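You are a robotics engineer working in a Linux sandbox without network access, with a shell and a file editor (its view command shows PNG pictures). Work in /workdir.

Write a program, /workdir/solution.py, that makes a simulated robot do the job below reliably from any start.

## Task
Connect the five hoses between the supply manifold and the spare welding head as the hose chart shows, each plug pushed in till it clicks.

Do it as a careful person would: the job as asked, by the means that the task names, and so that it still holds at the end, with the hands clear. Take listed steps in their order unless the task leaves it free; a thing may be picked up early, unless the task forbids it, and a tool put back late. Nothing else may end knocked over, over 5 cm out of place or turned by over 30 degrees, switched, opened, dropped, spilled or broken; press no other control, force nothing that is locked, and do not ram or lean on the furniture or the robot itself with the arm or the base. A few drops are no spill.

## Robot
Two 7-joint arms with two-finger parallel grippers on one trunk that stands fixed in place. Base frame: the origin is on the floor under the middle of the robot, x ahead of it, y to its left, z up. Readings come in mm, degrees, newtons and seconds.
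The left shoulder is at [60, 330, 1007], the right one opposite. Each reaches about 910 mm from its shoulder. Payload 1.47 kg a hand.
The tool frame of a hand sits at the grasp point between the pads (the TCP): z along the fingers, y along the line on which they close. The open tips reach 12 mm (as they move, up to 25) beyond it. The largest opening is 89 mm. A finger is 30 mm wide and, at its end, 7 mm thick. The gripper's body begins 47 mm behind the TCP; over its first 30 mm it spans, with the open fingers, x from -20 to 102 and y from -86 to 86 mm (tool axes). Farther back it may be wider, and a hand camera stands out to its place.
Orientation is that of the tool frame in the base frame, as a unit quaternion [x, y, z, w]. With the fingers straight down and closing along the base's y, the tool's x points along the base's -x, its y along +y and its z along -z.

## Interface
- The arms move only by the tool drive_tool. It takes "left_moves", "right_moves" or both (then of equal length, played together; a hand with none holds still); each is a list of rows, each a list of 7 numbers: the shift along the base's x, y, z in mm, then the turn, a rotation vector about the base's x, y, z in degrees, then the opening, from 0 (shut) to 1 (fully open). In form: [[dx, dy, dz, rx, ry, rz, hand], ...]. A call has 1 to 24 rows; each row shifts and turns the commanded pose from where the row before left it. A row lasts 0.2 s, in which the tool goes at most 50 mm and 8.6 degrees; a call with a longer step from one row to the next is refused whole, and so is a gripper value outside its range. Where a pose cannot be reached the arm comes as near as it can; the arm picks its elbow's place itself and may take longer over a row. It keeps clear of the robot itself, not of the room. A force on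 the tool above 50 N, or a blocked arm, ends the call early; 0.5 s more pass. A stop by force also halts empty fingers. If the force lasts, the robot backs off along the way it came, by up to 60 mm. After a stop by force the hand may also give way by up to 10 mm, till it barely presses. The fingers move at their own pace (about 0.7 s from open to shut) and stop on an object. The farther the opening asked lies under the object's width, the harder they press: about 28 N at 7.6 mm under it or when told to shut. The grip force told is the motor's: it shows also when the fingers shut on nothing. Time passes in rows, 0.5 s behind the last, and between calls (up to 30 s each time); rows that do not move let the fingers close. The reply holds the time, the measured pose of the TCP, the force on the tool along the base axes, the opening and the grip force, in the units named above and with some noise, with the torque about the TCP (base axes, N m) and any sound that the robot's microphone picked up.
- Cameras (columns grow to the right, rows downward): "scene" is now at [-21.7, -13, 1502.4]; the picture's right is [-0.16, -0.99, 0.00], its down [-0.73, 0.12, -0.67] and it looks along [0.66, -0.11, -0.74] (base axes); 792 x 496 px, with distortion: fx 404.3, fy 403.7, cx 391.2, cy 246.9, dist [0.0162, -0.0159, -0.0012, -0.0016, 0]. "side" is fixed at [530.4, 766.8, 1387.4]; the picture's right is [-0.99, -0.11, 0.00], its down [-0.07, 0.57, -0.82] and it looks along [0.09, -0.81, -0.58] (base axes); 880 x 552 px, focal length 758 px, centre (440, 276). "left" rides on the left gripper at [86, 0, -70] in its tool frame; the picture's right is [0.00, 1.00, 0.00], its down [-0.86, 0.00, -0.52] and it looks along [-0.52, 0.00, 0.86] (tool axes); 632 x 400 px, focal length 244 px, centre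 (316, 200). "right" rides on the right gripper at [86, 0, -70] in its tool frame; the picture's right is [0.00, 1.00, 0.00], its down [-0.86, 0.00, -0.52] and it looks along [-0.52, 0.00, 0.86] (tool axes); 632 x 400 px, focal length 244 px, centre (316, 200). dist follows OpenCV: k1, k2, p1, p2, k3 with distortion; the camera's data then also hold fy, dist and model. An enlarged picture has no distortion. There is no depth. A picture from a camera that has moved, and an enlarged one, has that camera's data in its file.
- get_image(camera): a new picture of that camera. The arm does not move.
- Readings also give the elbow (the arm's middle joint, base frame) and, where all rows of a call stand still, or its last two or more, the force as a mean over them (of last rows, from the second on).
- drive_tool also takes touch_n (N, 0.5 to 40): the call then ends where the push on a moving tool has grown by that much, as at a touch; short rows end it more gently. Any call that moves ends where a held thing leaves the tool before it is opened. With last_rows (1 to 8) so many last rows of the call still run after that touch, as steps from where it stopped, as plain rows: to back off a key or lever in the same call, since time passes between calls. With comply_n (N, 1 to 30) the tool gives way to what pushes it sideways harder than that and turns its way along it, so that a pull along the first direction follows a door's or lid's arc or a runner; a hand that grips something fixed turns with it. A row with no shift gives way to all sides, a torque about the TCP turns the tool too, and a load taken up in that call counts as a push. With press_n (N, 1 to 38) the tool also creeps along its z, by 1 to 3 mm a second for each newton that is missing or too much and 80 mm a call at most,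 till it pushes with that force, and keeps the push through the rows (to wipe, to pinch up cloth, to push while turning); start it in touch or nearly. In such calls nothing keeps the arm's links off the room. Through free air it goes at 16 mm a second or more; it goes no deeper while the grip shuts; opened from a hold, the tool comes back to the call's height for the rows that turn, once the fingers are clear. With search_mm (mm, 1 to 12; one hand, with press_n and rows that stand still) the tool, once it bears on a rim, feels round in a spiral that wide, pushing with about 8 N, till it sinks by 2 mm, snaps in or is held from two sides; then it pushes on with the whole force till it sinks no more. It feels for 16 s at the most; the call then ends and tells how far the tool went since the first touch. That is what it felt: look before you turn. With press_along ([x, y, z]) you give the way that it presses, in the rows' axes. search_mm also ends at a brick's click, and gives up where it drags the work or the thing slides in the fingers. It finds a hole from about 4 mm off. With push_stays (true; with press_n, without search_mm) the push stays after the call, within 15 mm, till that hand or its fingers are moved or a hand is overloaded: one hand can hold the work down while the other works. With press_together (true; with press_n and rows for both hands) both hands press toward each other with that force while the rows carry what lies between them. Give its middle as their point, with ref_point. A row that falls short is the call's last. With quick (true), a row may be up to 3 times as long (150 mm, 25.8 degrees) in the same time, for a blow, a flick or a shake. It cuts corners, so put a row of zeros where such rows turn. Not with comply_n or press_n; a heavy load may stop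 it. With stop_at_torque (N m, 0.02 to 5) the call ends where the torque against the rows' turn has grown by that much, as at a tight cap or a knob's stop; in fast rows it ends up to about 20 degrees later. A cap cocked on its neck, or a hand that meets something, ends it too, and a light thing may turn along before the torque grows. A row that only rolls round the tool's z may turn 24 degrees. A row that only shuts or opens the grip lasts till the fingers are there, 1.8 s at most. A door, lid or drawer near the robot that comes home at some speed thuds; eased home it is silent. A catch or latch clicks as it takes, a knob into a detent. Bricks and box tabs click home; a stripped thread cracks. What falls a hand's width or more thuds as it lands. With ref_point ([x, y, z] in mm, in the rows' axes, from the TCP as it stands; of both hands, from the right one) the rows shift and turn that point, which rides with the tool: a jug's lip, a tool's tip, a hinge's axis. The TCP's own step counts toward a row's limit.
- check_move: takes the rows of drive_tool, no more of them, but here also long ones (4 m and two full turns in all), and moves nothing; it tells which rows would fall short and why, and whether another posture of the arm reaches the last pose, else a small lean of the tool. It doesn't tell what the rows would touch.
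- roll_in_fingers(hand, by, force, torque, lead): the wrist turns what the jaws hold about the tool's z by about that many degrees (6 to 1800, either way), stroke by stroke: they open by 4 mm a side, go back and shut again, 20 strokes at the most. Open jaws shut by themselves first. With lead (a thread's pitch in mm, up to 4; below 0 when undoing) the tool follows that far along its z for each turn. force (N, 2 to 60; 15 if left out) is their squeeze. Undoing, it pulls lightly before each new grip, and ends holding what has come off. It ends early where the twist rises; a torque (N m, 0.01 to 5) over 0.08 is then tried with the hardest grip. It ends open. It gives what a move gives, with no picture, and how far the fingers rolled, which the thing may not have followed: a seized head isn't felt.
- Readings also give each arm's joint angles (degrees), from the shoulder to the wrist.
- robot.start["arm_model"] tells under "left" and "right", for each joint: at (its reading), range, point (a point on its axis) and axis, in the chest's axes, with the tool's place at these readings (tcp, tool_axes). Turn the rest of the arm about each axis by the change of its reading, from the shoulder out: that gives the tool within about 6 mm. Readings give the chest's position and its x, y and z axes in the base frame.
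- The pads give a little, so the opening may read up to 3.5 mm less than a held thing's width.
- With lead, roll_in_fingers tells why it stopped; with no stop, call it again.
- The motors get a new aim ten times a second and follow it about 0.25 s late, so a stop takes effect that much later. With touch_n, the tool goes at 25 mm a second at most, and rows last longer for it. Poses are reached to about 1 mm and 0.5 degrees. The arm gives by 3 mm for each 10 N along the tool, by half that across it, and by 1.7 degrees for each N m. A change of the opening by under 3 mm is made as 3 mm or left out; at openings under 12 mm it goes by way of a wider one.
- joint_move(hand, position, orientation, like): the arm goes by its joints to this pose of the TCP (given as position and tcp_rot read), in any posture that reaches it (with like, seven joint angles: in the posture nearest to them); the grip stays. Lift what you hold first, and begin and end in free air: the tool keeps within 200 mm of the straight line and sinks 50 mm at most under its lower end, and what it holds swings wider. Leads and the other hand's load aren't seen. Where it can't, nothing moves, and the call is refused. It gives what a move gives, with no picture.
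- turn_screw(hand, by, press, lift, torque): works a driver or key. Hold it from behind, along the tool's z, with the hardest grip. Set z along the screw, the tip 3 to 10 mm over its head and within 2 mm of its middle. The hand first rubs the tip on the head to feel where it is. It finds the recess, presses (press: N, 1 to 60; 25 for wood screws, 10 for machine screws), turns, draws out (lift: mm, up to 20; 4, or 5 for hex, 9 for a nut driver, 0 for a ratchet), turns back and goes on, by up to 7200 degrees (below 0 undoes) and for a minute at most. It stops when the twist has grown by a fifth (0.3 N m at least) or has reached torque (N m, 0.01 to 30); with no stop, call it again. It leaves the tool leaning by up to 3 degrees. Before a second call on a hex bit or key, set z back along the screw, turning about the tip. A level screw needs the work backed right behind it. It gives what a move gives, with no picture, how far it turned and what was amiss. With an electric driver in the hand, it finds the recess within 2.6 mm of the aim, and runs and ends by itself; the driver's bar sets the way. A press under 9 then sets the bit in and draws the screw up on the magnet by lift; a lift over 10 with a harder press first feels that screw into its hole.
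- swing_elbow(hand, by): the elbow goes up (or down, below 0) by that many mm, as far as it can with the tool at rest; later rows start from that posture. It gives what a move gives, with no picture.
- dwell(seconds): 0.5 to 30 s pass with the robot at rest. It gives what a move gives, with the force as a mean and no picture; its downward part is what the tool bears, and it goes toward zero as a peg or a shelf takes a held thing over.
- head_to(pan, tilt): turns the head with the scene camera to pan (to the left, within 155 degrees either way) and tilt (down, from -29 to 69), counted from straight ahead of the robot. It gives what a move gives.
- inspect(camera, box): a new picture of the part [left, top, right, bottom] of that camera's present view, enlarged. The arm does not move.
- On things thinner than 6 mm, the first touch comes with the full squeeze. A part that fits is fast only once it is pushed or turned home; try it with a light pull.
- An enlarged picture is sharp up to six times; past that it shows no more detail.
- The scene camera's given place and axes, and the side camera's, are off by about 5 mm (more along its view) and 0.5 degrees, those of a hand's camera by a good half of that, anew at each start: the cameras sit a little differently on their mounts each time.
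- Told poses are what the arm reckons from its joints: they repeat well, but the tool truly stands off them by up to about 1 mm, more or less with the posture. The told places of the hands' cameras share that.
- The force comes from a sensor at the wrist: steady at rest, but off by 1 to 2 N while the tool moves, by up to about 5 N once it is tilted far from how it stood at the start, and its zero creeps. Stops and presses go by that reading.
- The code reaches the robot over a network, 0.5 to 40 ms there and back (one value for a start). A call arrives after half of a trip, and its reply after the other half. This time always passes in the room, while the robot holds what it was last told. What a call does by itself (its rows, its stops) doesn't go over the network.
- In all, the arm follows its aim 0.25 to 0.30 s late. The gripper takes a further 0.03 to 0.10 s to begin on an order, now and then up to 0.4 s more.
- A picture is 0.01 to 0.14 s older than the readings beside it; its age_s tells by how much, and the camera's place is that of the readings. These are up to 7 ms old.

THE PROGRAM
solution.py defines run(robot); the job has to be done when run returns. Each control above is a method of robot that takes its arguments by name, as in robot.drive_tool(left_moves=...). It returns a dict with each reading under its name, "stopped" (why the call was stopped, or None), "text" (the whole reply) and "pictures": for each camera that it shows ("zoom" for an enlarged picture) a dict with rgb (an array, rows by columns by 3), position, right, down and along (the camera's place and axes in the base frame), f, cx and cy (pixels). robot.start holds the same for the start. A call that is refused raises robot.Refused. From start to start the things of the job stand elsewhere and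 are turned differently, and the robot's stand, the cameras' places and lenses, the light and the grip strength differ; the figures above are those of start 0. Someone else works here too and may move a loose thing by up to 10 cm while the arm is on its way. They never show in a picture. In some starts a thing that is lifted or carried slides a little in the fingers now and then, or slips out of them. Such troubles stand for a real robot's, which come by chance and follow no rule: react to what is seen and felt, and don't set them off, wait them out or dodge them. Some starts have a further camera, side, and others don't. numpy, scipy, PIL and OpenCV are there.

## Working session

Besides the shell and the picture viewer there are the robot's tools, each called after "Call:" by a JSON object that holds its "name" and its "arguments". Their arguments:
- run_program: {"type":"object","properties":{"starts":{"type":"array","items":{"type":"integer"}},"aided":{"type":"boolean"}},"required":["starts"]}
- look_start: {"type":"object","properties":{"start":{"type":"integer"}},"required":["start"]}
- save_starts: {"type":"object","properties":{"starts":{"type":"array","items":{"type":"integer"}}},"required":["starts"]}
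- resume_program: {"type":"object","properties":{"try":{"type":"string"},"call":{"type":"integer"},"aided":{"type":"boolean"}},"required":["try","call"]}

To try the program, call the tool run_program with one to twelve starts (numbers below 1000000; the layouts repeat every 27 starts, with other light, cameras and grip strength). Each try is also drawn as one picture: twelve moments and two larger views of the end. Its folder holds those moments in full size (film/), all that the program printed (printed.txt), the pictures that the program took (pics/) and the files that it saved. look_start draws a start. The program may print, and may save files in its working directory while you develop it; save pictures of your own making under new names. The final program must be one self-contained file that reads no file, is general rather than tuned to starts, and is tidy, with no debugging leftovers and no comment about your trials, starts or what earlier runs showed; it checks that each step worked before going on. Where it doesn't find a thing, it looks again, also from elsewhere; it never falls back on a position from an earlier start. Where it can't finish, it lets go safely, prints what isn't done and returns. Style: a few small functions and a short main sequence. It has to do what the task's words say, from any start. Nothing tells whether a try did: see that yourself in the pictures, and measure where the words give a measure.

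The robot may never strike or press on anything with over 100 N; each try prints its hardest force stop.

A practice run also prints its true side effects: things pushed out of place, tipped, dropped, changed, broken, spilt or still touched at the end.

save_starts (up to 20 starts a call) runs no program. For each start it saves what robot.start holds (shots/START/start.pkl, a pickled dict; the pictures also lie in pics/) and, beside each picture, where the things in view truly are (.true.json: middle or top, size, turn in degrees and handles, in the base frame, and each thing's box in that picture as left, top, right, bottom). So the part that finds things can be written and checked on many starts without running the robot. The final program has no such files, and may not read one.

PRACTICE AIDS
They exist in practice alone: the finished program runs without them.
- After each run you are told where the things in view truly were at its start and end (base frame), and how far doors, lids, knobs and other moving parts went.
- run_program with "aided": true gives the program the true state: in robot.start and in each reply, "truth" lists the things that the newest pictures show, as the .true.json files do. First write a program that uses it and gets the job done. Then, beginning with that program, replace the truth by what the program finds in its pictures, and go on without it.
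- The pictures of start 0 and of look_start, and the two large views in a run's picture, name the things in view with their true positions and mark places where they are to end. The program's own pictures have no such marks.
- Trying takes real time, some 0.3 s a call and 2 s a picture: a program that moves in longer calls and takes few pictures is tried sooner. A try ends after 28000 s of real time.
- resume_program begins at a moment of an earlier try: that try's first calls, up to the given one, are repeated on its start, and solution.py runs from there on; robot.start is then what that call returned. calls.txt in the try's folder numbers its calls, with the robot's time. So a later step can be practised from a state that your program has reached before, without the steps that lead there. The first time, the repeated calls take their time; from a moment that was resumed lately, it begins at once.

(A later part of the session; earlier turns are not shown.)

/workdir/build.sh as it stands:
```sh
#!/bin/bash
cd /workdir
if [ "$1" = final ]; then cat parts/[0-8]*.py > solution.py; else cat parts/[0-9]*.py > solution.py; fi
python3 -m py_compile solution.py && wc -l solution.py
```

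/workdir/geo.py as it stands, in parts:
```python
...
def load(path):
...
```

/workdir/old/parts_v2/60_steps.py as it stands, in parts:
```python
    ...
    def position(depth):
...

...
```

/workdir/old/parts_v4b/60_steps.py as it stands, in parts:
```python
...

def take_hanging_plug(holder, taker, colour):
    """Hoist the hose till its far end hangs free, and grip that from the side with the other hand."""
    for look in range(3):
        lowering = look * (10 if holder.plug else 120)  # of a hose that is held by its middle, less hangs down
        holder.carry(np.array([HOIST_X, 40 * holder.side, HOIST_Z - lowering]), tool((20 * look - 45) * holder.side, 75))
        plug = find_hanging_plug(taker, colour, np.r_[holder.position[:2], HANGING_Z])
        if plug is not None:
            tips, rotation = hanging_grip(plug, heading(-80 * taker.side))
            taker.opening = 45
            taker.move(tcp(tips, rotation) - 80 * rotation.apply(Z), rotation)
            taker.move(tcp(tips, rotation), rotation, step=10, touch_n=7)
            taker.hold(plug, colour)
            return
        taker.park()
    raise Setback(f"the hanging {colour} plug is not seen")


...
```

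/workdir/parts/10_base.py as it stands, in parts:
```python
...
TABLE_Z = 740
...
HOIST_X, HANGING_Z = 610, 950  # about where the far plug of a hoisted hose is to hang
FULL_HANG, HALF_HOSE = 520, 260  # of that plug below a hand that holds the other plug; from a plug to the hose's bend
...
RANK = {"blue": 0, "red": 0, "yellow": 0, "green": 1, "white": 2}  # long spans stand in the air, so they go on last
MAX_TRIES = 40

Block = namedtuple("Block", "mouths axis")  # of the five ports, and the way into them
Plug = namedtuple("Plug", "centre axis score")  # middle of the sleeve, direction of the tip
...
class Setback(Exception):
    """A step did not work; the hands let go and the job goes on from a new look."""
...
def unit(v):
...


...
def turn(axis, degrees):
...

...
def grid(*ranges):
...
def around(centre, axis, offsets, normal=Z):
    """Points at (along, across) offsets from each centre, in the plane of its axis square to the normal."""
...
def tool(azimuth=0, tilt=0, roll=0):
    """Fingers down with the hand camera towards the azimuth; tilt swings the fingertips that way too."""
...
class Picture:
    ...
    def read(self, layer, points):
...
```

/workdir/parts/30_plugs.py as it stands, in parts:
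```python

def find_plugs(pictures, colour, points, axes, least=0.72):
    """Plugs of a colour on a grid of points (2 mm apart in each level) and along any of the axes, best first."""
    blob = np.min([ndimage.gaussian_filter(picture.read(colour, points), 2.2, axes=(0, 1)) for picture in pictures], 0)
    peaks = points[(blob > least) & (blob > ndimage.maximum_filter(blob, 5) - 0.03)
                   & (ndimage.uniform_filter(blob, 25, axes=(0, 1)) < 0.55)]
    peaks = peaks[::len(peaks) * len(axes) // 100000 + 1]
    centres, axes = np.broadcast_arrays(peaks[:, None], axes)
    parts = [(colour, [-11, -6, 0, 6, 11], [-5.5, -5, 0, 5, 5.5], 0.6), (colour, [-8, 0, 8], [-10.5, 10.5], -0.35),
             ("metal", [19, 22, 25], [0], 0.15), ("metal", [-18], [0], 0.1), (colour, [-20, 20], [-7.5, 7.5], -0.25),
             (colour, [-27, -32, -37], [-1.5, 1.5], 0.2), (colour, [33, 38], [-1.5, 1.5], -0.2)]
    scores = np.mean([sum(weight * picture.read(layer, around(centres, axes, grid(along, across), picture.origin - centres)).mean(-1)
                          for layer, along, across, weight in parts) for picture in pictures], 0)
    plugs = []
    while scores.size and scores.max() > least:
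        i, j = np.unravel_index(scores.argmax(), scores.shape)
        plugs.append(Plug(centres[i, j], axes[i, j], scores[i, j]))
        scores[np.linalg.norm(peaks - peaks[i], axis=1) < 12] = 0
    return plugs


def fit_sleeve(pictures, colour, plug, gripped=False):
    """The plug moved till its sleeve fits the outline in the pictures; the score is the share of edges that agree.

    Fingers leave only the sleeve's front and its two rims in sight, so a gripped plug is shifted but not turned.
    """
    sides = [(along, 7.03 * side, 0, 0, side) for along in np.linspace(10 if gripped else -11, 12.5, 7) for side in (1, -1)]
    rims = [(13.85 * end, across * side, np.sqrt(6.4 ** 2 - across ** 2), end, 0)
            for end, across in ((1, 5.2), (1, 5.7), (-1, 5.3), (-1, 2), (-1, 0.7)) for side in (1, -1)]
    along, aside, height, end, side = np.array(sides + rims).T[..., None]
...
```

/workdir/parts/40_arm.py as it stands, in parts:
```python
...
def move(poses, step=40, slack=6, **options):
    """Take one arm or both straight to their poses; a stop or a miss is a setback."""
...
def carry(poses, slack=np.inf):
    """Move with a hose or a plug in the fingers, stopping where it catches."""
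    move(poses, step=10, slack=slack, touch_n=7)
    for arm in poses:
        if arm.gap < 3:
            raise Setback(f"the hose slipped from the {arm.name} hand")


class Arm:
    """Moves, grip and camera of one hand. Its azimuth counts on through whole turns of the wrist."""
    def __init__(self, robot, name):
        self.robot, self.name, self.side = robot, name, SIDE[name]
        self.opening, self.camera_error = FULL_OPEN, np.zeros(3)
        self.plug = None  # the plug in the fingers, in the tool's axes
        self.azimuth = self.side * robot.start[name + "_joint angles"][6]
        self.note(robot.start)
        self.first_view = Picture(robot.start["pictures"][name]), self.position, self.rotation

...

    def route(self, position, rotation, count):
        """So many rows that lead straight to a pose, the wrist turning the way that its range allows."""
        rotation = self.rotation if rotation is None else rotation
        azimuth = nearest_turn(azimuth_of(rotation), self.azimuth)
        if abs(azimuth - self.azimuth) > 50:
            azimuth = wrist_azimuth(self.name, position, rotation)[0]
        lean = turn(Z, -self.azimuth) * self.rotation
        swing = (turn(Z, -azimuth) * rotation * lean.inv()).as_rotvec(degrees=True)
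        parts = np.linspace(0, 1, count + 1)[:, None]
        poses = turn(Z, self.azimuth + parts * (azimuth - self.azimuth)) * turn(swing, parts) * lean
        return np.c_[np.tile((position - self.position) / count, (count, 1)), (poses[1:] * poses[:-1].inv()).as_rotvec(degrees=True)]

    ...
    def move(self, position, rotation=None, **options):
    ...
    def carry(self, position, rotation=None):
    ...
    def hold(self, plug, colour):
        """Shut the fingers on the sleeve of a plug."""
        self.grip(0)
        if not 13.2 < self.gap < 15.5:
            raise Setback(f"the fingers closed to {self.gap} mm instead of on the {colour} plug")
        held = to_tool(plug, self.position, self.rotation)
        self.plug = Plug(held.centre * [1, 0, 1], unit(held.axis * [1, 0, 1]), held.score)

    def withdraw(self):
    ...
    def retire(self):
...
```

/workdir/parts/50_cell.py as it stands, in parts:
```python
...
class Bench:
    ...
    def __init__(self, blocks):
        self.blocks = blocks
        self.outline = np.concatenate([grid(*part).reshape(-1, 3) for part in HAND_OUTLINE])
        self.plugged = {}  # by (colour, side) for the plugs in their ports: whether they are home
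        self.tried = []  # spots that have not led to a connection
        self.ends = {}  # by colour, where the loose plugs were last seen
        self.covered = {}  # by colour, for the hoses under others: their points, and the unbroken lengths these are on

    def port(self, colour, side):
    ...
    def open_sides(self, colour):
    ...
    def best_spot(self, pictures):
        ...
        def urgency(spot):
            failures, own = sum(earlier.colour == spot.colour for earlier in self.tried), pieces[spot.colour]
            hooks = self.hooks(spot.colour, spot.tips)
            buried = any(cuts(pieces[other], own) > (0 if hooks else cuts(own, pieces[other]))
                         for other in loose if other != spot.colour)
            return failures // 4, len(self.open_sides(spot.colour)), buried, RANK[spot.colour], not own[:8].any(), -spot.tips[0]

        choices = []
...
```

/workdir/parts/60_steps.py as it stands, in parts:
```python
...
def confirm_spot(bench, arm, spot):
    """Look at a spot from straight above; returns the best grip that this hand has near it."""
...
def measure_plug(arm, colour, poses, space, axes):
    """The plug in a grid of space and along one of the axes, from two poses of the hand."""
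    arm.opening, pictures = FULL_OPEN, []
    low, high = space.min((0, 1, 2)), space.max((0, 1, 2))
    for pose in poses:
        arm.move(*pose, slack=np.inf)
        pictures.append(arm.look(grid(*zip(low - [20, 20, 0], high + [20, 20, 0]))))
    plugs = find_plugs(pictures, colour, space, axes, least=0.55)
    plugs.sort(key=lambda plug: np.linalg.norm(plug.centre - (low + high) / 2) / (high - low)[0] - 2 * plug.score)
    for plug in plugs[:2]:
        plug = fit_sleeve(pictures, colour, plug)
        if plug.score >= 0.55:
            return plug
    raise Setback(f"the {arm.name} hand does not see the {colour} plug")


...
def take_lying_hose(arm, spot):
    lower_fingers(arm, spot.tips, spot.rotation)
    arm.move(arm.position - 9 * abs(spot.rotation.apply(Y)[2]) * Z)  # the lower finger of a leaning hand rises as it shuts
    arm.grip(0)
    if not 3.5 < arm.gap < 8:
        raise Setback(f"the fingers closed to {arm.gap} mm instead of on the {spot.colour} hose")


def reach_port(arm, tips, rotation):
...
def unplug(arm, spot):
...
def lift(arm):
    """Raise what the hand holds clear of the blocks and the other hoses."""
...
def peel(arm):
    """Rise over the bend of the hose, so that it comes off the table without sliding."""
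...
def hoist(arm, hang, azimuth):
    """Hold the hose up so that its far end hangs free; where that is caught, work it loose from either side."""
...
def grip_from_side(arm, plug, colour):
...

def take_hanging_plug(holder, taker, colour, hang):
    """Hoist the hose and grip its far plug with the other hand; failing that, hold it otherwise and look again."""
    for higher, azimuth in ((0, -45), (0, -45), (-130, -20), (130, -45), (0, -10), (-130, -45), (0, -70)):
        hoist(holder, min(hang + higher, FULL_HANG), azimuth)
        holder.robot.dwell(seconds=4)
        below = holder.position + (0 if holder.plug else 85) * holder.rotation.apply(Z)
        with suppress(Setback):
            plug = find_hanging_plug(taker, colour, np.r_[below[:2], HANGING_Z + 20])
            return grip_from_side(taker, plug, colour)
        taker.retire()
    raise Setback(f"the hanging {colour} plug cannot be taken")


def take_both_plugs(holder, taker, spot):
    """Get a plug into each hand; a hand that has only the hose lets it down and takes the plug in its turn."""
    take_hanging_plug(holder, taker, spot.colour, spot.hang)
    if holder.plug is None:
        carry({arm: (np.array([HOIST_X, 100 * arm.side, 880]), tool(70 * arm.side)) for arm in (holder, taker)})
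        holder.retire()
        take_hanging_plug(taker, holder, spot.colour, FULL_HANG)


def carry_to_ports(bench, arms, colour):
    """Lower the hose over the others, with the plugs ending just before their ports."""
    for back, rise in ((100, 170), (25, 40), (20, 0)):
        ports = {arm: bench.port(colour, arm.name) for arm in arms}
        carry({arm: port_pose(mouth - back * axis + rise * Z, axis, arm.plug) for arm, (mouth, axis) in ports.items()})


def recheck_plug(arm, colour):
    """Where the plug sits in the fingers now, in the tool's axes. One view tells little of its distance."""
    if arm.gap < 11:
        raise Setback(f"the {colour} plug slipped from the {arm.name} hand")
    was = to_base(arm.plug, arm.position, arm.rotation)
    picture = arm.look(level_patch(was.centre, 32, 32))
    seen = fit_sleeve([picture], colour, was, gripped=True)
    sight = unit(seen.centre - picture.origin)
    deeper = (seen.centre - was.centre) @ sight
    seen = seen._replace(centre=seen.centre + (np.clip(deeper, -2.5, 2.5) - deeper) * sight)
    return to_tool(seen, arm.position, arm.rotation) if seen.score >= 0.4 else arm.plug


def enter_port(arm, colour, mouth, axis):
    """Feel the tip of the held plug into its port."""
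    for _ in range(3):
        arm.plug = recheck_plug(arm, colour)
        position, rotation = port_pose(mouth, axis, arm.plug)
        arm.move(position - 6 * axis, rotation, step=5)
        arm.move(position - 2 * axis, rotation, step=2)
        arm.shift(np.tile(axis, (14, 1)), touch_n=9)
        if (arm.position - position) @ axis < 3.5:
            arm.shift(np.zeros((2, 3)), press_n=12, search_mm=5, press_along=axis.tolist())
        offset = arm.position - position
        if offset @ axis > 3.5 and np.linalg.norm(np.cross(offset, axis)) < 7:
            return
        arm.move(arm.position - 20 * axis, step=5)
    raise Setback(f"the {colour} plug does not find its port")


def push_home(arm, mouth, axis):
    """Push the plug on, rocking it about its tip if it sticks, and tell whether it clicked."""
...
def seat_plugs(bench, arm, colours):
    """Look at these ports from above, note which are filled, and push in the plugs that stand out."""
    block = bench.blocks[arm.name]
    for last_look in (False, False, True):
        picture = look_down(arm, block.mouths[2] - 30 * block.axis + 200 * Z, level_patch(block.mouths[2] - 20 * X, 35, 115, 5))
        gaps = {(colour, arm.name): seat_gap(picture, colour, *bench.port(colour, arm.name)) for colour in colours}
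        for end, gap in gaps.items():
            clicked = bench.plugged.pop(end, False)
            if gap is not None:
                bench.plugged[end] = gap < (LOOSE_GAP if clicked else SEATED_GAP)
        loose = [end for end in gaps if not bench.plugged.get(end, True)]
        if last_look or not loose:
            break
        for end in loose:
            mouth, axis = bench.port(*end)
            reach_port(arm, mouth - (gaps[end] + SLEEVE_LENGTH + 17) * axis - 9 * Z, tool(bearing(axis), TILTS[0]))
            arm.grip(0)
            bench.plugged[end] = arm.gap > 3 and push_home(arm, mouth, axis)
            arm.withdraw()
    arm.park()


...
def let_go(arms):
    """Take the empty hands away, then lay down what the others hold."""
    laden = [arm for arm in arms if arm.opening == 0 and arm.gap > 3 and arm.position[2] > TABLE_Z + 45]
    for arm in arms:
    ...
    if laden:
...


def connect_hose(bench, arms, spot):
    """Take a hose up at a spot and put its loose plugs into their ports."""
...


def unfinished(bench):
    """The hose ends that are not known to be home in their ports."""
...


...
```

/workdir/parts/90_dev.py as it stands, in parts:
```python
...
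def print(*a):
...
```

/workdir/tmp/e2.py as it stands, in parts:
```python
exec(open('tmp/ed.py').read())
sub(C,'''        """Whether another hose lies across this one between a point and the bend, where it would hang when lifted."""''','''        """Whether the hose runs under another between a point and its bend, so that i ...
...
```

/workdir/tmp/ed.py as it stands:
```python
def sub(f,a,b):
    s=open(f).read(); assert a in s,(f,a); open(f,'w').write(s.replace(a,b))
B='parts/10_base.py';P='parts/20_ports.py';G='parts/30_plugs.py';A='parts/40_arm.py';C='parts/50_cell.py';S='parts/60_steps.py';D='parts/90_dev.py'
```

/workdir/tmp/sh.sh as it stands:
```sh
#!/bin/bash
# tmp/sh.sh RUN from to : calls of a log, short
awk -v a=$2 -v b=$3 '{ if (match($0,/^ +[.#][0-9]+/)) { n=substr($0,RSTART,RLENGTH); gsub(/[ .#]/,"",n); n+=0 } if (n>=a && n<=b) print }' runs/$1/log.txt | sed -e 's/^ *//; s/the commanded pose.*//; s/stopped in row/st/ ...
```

```bash
cd /workdir && cat > tmp/e1.py <<'E'
exec(open('tmp/ed.py').read())
sub(B,'''MAX_TRIES = 40
''','''MAX_TRIES = 40
NOTHING, HOSE, PLUG = range(3)  # what a hand holds
''')
sub(G,'''def find_plugs(''','''def coverage(pictures, layer, centre, axis, along, across):
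    """The mean of a layer over a grid of offsets from each centre, on a plane that faces the camera."""
    return np.mean([picture.read(layer, around(centre, axis, grid(along, across), picture.origin - centre)).mean(-1)
                    for picture in pictures], 0)


def find_plugs(''')
sub(G,'''    scores = np.mean([sum(weight * picture.read(layer, around(centres, axes, grid(along, across), picture.origin - centres)).mean(-1)
                          for layer, along, across, weight in parts) for picture in pictures], 0)
''','''    scores = sum(weight * coverage(pictures, layer, centres, axes, along, across) for layer, along, across, weight in parts)
''')
sub(G,'''def fit_sleeve(''','''def centre_lengthwise(pictures, colour, plug):
    """The plug slid along its axis to the middle of its sleeve."""
    centres = plug.centre + np.arange(-14, 14.1, 0.5)[:, None] * plug.axis
    scores = coverage(pictures, colour, centres, plug.axis, np.arange(-18, 19), [-5.6, 5.6])
    return plug._replace(centre=centres[scores.argmax()])


def fit_sleeve(''')
sub(S,'''        plug = fit_sleeve(pictures, colour, plug)
''','''        plug = fit_sleeve(pictures, colour, centre_lengthwise(pictures, colour, plug))
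''')
sub(A,'''        if arm.gap < 3:
''','''        if arm.load() == NOTHING:
''')
sub(A,'''        self.plug = None  # the plug in the fingers, in the tool's axes
''','''        self.plug = None  # the plug in the fingers, in the tool's axes
        self.hang = FULL_HANG  # how far the hose hangs down from the fingers
''')
sub(A,'''    def route(self''','''    def load(self):
        if self.opening > 0 or self.gap < 1.5:
            return NOTHING
        return PLUG if self.plug and self.gap > 11 else HOSE

    def route(self''')
sub(A,'''        self.plug = Plug(held.centre * [1, 0, 1], unit(held.axis * [1, 0, 1]), held.score)
''','''        self.plug, self.hang = Plug(held.centre * [1, 0, 1], unit(held.axis * [1, 0, 1]), held.score), FULL_HANG
''')
sub(S,'''instead of on the {spot.colour} hose")
''','''instead of on the {spot.colour} hose")
    arm.hang = spot.hang
''')
sub(S,'''def take_hanging_plug(holder, taker, colour, hang):''','''def take_hanging_plug(holder, taker, colour):''')
sub(S,'''        hoist(holder, min(hang + higher, FULL_HANG), azimuth)''','''        taker.retire()
        hoist(holder, min(holder.hang + higher, FULL_HANG), azimuth)''')
sub(S,'''            return grip_from_side(taker, plug, colour)
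        taker.retire()
''','''            return grip_from_side(taker, plug, colour)
''')
s=open(S).read()
a=s.index('def take_both_plugs');b=s.index('def carry_to_ports')
s=s[:a]+'''def hand_over(holder, other):
    """Raise the hand that has a plug over the one that has only the hose, which then lets go."""
    with suppress(Setback):
        carry({arm: (np.array([HOIST_X, 100 * arm.side, height]), turn(Y, -25) * tool(70 * arm.side))
               for arm, height in ((holder, 1120), (other, 1000))})
    if holder.load() > NOTHING:
        other.retire()


def take_both_plugs(arms, colour):
    """Get a plug into each hand: the one with the better hold hoists the hose, the other takes what hangs from it."""
    for _ in range(7):
        other, holder = sorted(arms, key=Arm.load)
        if other.load() == PLUG:
            return
        if holder.load() == NOTHING:
            break
        if other.load() == HOSE:
            hand_over(holder, other)
        else:
            take_hanging_plug(holder, other, colour)
    raise Setback(f"the {colour} hose keeps slipping from the hands")


'''+s[b:]
a=s.index('def connect_hose');b=s.index('def unfinished')
s=s[:a]+'''def take_up(bench, arm, spot):
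    """Grip a hose at a spot and lift it."""
    bench.tried.append(spot)
    if (spot.colour, arm.name) in bench.plugged:
        unplug(arm, spot)
        del bench.plugged[spot.colour, arm.name]
    else:
        spot = bench.tried[-1] = confirm_spot(bench, arm, spot)
        (take_lying_plug if spot.plug else take_lying_hose)(arm, spot)
    lift(arm)


def plug_in(bench, arms, colour):
    """Put the plugs that these hands hold into their ports, one after the other."""
    carry_to_ports(bench, arms, colour)
    for arm in arms:
        mouth, axis = bench.port(colour, arm.name)
        enter_port(arm, colour, mouth, axis)
        bench.plugged[colour, arm.name] = push_home(arm, mouth, axis)
        arm.retire()


def connect_both_ends(bench, arms, colour):
    """Connect the hose that one hand has lifted. If a plug slips or does not enter, the other hand lifts it anew."""
    for last_try in (False, False, True):
        peel(max(arms, key=Arm.load))
        take_both_plugs(arms, colour)
        try:
            return plug_in(bench, arms, colour)
        except Setback as setback:
            other, holder = sorted(arms, key=Arm.load)
            if last_try or holder.load() == NOTHING or len(bench.open_sides(colour)) < 2:
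                raise
            print("setback:", setback)
            other.retire()
            lift(holder)


def connect_hose(bench, arms, spot):
    """Take a hose up at a spot and put its loose plugs into their ports."""
    colour = spot.colour
    take_up(bench, arms[spot.hand], spot)
    working = [arms[side] for side in bench.open_sides(colour)]
    (connect_both_ends if len(working) == 2 else plug_in)(bench, working, colour)
    bench.tried = [earlier for earlier in bench.tried if earlier.colour != colour]
    for arm in working:
        if not bench.plugged[colour, arm.name]:
            seat_plugs(bench, arm, [colour])


'''+s[b:]
open(S,'w').write(s)
sub(S,'''    if arm.gap < 11:
        raise Setback(f"the {colour} plug slipped''','''    if arm.load() < PLUG:
        raise Setback(f"the {colour} plug slipped''')
sub(S,'''        arm.move(arm.position - 20 * axis, step=5)
''','''        arm.move(arm.position - 20 * axis, step=5, slack=np.inf)
''')
sub(S,'''if arm.opening == 0 and arm.gap > 3 and arm.position[2] > TABLE_Z + 45]''','''if arm.load() > NOTHING and arm.position[2] > TABLE_Z + 45]''')
sub(S,'''            bench.plugged[end] = arm.gap > 3 and push_home''','''            bench.plugged[end] = arm.load() > NOTHING and push_home''')
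E
python3 tmp/e1.py && ./build.sh && tmp/sh.sh 032_start29 305 328; tmp/sh.sh 032_start53 338 358
```

```text
1118 solution.py
.305 t852 r n7 d[-159.4 128.2 -61.8] -> [466.5,-44.1,1100.6] F[1,-0.3,-1.1] gap88.9 
.306 inspect right p67 [('w',[594,35,894],5),('w',[627,20,1471],174)]
.307 t854 r n7 d[147. -50.2 -50.6] -> [613.5,-93.5,1051.6] F[2.8,-1.6,-0.9] gap88.9 
.308 inspect right p68 [('w',[594,35,894],5),('w',[627,20,1471],174)]
#308 t854 fit_sleeve -> Plug([596. 35.8 900.1] yaw151.4 pitch-85 1.00) ERR [1.5 1. 0.1] tilt 5
.309 t856 r n4 d[ -32.3 33.1 -126.3] -> [581.2,-60.3,924.1] F[3,-2.7,-0.2] gap45.4 
.310 t860 r n8 d[ 12.4 77.6 -13.2] T7 -> [593.7,17,911] F[2.8,-3,-0.4] gap45.4 
.311 t861 r n1 d[0. 0. 0.] -> [593.7,17,911.1] F[2.8,-3.2,-0.3] gap14 
.312 t872 l n24 d[ -13.7 61.7 -231.1] T7 -> [594,102.3,1237.9] F[-0.1,0,0.7] gap11.9 
.312 t872 r n24 d[ -3.8 -128.2 34.9] T7 -> [589.4,-110.9,946.9] F[1.2,-0.7,-0.5] gap14 
.313 t882 l n24 d[ -13.7 61.7 -231.1] T7 -> [579.1,164.8,1006.9] F[0.2,0.2,0.3] gap11.9 
.313 t882 r n24 d[ -3.8 -128.2 34.9] T7 -> [584.1,-237.7,983.5] F[0.3,0.5,-0.6] gap14 
.314 t883 l n3 d[ -1.7 7.7 -28.9] T7 -> [577.3,172.3,978.7] F[0.4,-0.1,0.7] gap11.9 
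.314 t883 r n3 d[ -0.5 -16. 4.4] T7 -> [583.6,-253.5,987.9] F[0.5,0.4,-1] gap14 
.315 t890 l n16 d[ 76.7 -1.2 -131.3] T7 -> [654.5,170.8,847.7] F[0.1,-0.1,0.5] gap11.9 
.315 t890 r n16 d[ 77. -1.7 -132.7] T7 -> [660.1,-255,854.3] F[0.2,0.4,-0.7] gap14 
.316 t892 l n5 d[ 4.5 0.3 -40.3] T7 -> [658.7,171.6,807.1] F[0.3,0.3,0.3] gap0 ['st 5 (left hand): the held thing left the tool; 
.316 t892 r n5 d[ 5.5 -0.2 -39.1] T7 -> [666.3,-255.1,815.5] F[0.1,0.3,-0.5] gap14 ['st 5 (left hand): the held thing left the tool; 
#316 t892 RAISE the left hand did not arrive (st 5 (left hand): the held t
setback: the left hand did not arrive (st 5 (left hand): the held thing left the tool; 
.317 t893 l n1 d[0. 0. 0.] -> [658.7,171.6,807.1] F[0.1,0.3,0.6] gap24.8 
.318 t897 l n10 d[-46.8 -0.5 76.9] T7 -> [611.3,171.5,883.6] F[0.3,0.3,0.5] gap24.8 
.319 t898 l n1 d[ 0. 0. 16.4] -> [611,171.5,900.2] F[0.2,-0.1,0.3] gap24.8 
.320 t901 l n11 d[-271. 308.5 99.8] -> [340,479.4,1000.4] F[0.1,0.5,0.2] gap88.9 
.321 t902 r n3 d[-26.3 0. 0. ] T7 -> [639.8,-254.6,815.3] F[0.5,0.5,-0.6] gap14 
.322 t908 r n17 d[ 0.2 -125.4 64.7] T7 -> [640,-380.7,880] F[0.3,0.4,-0.6] gap14 
.323 t913 r n10 d[ 0. 0.7 -95. ] T7 -> [639.3,-379.7,785.1] F[0.3,0.2,-0.5] gap14 
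.324 t914 r n1 d[0. 0. 0.] -> [639.3,-379.7,785.1] F[0.4,0.3,-0.2] gap24.5 
.325 t918 r n9 d[-0. 0.5 90. ] T7 -> [640,-378.6,875.6] F[0.2,0.2,-0.4] gap24.5 
.326 t919 r n1 d[ 0. 0. 24.4] -> [639.7,-379,899.6] F[0.4,0.1,-0.3] gap24.5 
.327 t922 r n12 d[-299.7 -101. 100.4] -> [339.2,-479.8,1000] F[0.6,0.3,-0.3] gap88.6 
.328 inspect scene p69 
.338 t961 l n16 d[ 76.3 -0.5 -129.3] T7 -> [662.4,171,855.6] F[0.3,0.1,-0.3] gap13.9 
.338 t961 r n16 d[ 73.6 2.2 -133. ] T7 -> [663.2,-258,860.2] F[-0.3,0.2,-0.1] gap13.9 
.339 t963 l n5 d[ 4.5 1. -40.1] T7 -> [667.5,172.2,815.6] F[0.2,0.1,-0.2] gap13.9 
.339 t963 r n5 d[ 4.9 0.8 -39.8] T7 -> [667.7,-256,820] F[0.3,0.5,0.2] gap13.9 
.340 inspect left p74 [('b',[718,-64,797],92),('w',[683,-255,798],92),('w',[693,173,798],90)]
#340 t963 fit_sleeve -> Plug([682. 172.5 791.1] yaw0.2 pitch0.3 0.38) ERR [-5. -0.5 -6.9] tilt 90
#340 t963 recheck_plug -> Plug([ 6.8 -0. 20.5] yaw-0 pitch11.9 0.94) 
.341 t964 l n3 d[13.4 -0.1 -0.1] -> [680.3,172.1,815.7] F[-0.7,-0.5,-0.3] gap13.9 
.342 t966 l n3 d[ 4.6 -0. -0.2] -> [682.8,171.5,815.7] F[-6.3,-0.4,2.5] gap13.9 
.343 t968 l n14 d[14. 0.1 0. ] T9 -> [687.6,171.7,815.8] F[-0.6,-1.8,-0.7] gap13.9 ['st 8 (left hand): TOUCH; 
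.344 t985 l n2 d[0. 0. 0.] P12 -> [688.5,169.1,814.9] F[-10.3,5.8,6.9] gap13.9 ['the left tool went since the first touch: [1,-2.6,-1]']
.345 t986 l n5 d[-20. -0.1 0. ] -> [670.8,163.7,811.8] F[0.6,0.2,-0.2] gap13.9 
#345 t986 RAISE the left hand did not arrive (out of reach)
setback: the left hand did not arrive (out of reach)
.346 t988 l n4 d[-30.8 0. 0. ] T7 -> [639.7,164.4,812.1] F[0.6,0,-0.4] gap13.9 
.347 t990 r n3 d[-27.7 0. 0. ] T7 -> [640.3,-256.6,820.4] F[-0.1,0.2,-0.1] gap13.9 
.348 t995 l n17 d[ 0.3 25.6 67.9] T7 -> [640.1,189.8,880] F[0.1,0.1,-0.8] gap13.9 
.348 t995 r n17 d[-0.3 66.6 59.6] T7 -> [639.1,-190,879.4] F[-0.2,0.4,0.1] gap13.9 
.349 t999 l n10 d[ -0.1 0.2 -95. ] T7 -> [639.3,189.6,785.4] F[-0.3,-0.1,1.7] gap13.9 
.349 t999 r n10 d[ 0.9 0. -94.4] T7 -> [641.1,-191.4,787.5] F[0.1,0,4.8] gap13.9 
.350 t1000 l n1 d[0. 0. 0.] -> [639.3,189.6,785.1] F[-0.5,-0.1,-0.1] gap24.8 
.351 t1005 l n9 d[-0.1 0.4 90. ] T7 -> [639.3,189.9,875.5] F[0.2,0,-0.7] gap24.5 
.352 t1005 l n1 d[ 0. 0. 24.5] -> [638.7,190.2,898.7] F[-0.1,0.2,-0.5] gap24.5 
.353 t1008 l n12 d[-298.7 289.8 101.3] -> [340.1,480.3,999.7] F[-0.2,0,-0.5] gap88.7 
.354 t1010 r n1 d[0. 0. 0.] -> [640.5,-191.1,787.2] F[-1.6,0.5,1.8] gap24.8 
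.355 t1014 r n10 d[ 0. 0. 90.] T7 -> [640.4,-190.1,875.1] F[-0.1,0.2,0.3] gap24.8 
.356 t1015 r n1 d[ 0. 0. 24.9] -> [640.8,-190.2,899.9] F[-0.1,0.4,0.7] gap24.8 
.357 t1019 r n12 d[-300.8 -289.8 100.1] -> [339.8,-480.7,999.4] F[0,0.2,0.6] gap88.4 
.358 inspect scene p75 [('r',[718,220,797],92),('w',[618,210,769],64)]
```

```bash
cd /workdir && cat tmp/pv.py; grep -E "inspect scene" runs/032_start29/log.txt | head -14 | cut -c1-200; grep -h -B1 "recheck_plug" runs/03[12]_start*/log.txt | head -0; cat runs/03[12]_start*/log.txt | grep -A1 recheck_plug | grep -o "gap[0-9.]*" | sort | uniq -c
```

```text
import sys,glob
from PIL import Image
run=sys.argv[1]; idx=[int(a) for a in sys.argv[2].split(',')]; cols=int(sys.argv[3]) if len(sys.argv)>3 else 3; H=int(sys.argv[4]) if len(sys.argv)>4 else 380
fs=[f for f in sorted(glob.glob('runs/%s/pics/*.png'%run),key=lambda f:int(f.split('/')[-1].split('_')[0])) if not f.split('/')[-1].startswith('000')]
ims=[Image.open(fs[i]).convert('RGB') for i in idx]
ims=[i.resize((int(i.size[0]*H/i.size[1]),H)) for i in ims]
rows=[ims[i:i+cols] for i in range(0,len(ims),cols)]
W=max(sum(i.size[0]+4 for i in r) for r in rows)
o=Image.new('RGB',(W,(H+4)*len(rows)))
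for k,r in enumerate(rows):
    x=0
    for i in r: o.paste(i,(x,k*(H+4))); x+=i.size[0]+4
o.save('tmp/a.png'); print([fs[i].split('/')[-1] for i in idx],o.size)
      .7 inspect scene p1 
      .8 inspect scene p2 
      .25 inspect scene p9 
      .26 inspect scene p10 
      .80 inspect scene p20 
      .81 inspect scene p21 
      .180 inspect scene p41 
      .181 inspect scene p42 
      .260 inspect scene p56 
      .261 inspect scene p57 
      .328 inspect scene p69 
      .329 inspect scene p70 
      .411 inspect scene p86 [('r', [718.0, -112.0, 797.0], 92), ('w', [488.0, 14.0, 377.0], 4), ('w', [645.0, 103.0, 751.0], 69)]
      .412 inspect scene p87 [('r', [718.0, -112.0, 797.0], 92), ('w', [488.0, 14.0, 377.0], 4), ('w', [645.0, 103.0, 751.0], 69)]
     11 gap13.4
      6 gap13.5
     59 gap13.6
     38 gap13.7
     59 gap13.9
     35 gap14.0
     42 gap14.1
```

```bash
cd /workdir && python3 tmp/pv.py 032_start29 69,70,86,87 2 420
```

```text
['379_zoom.png', '380_zoom.png', '466_zoom.png', '467_zoom.png'] (1342, 848)
```

View /workdir/tmp/a.png

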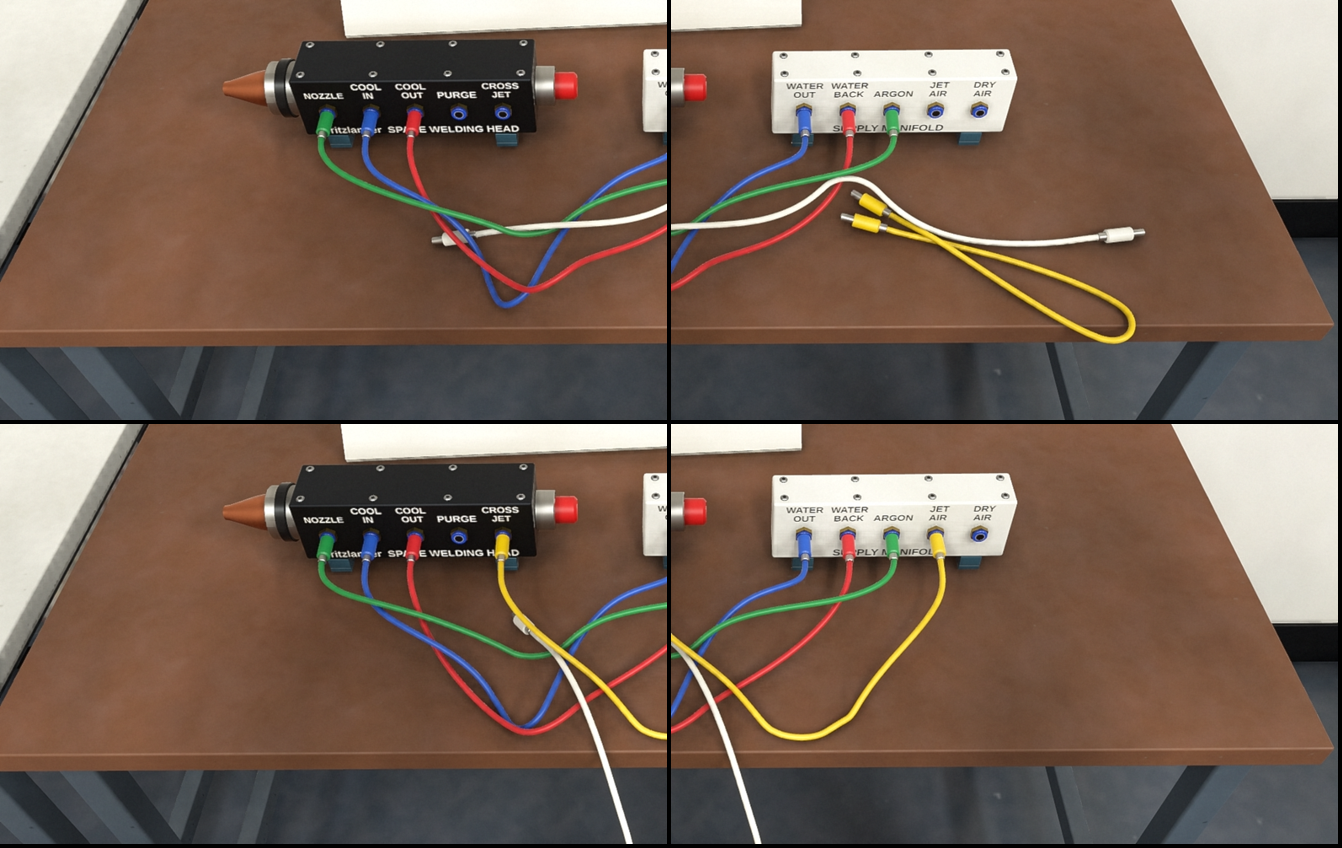

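```bash
cd /workdir && cat > tmp/e2.py <<'E'
exec(open('tmp/ed.py').read())
sub(A,'self.plug and self.gap > 11','self.plug and self.gap > 12.5')
sub(C,'''        self.ends = {}''','''        self.uppermost = None  # the colour of the hose that was lifted last
        self.ends = {}''')
sub(C,'''            return failures // 4, len(self.open_sides(spot.colour)), buried, RANK[spot.colour], not own[:8].any(), -spot.tips[0]
''','''            return (failures // 4, len(self.open_sides(spot.colour)), buried, spot.colour != self.uppermost,
                    RANK[spot.colour], not own[:8].any(), -spot.tips[0])
''')
sub(S,'''(arm, spot)
    lift(arm)
''','''(arm, spot)
    lift(arm)
    bench.uppermost = spot.colour
''')
E
python3 tmp/e2.py && ./build.sh
```

```text
1121 solution.py
```

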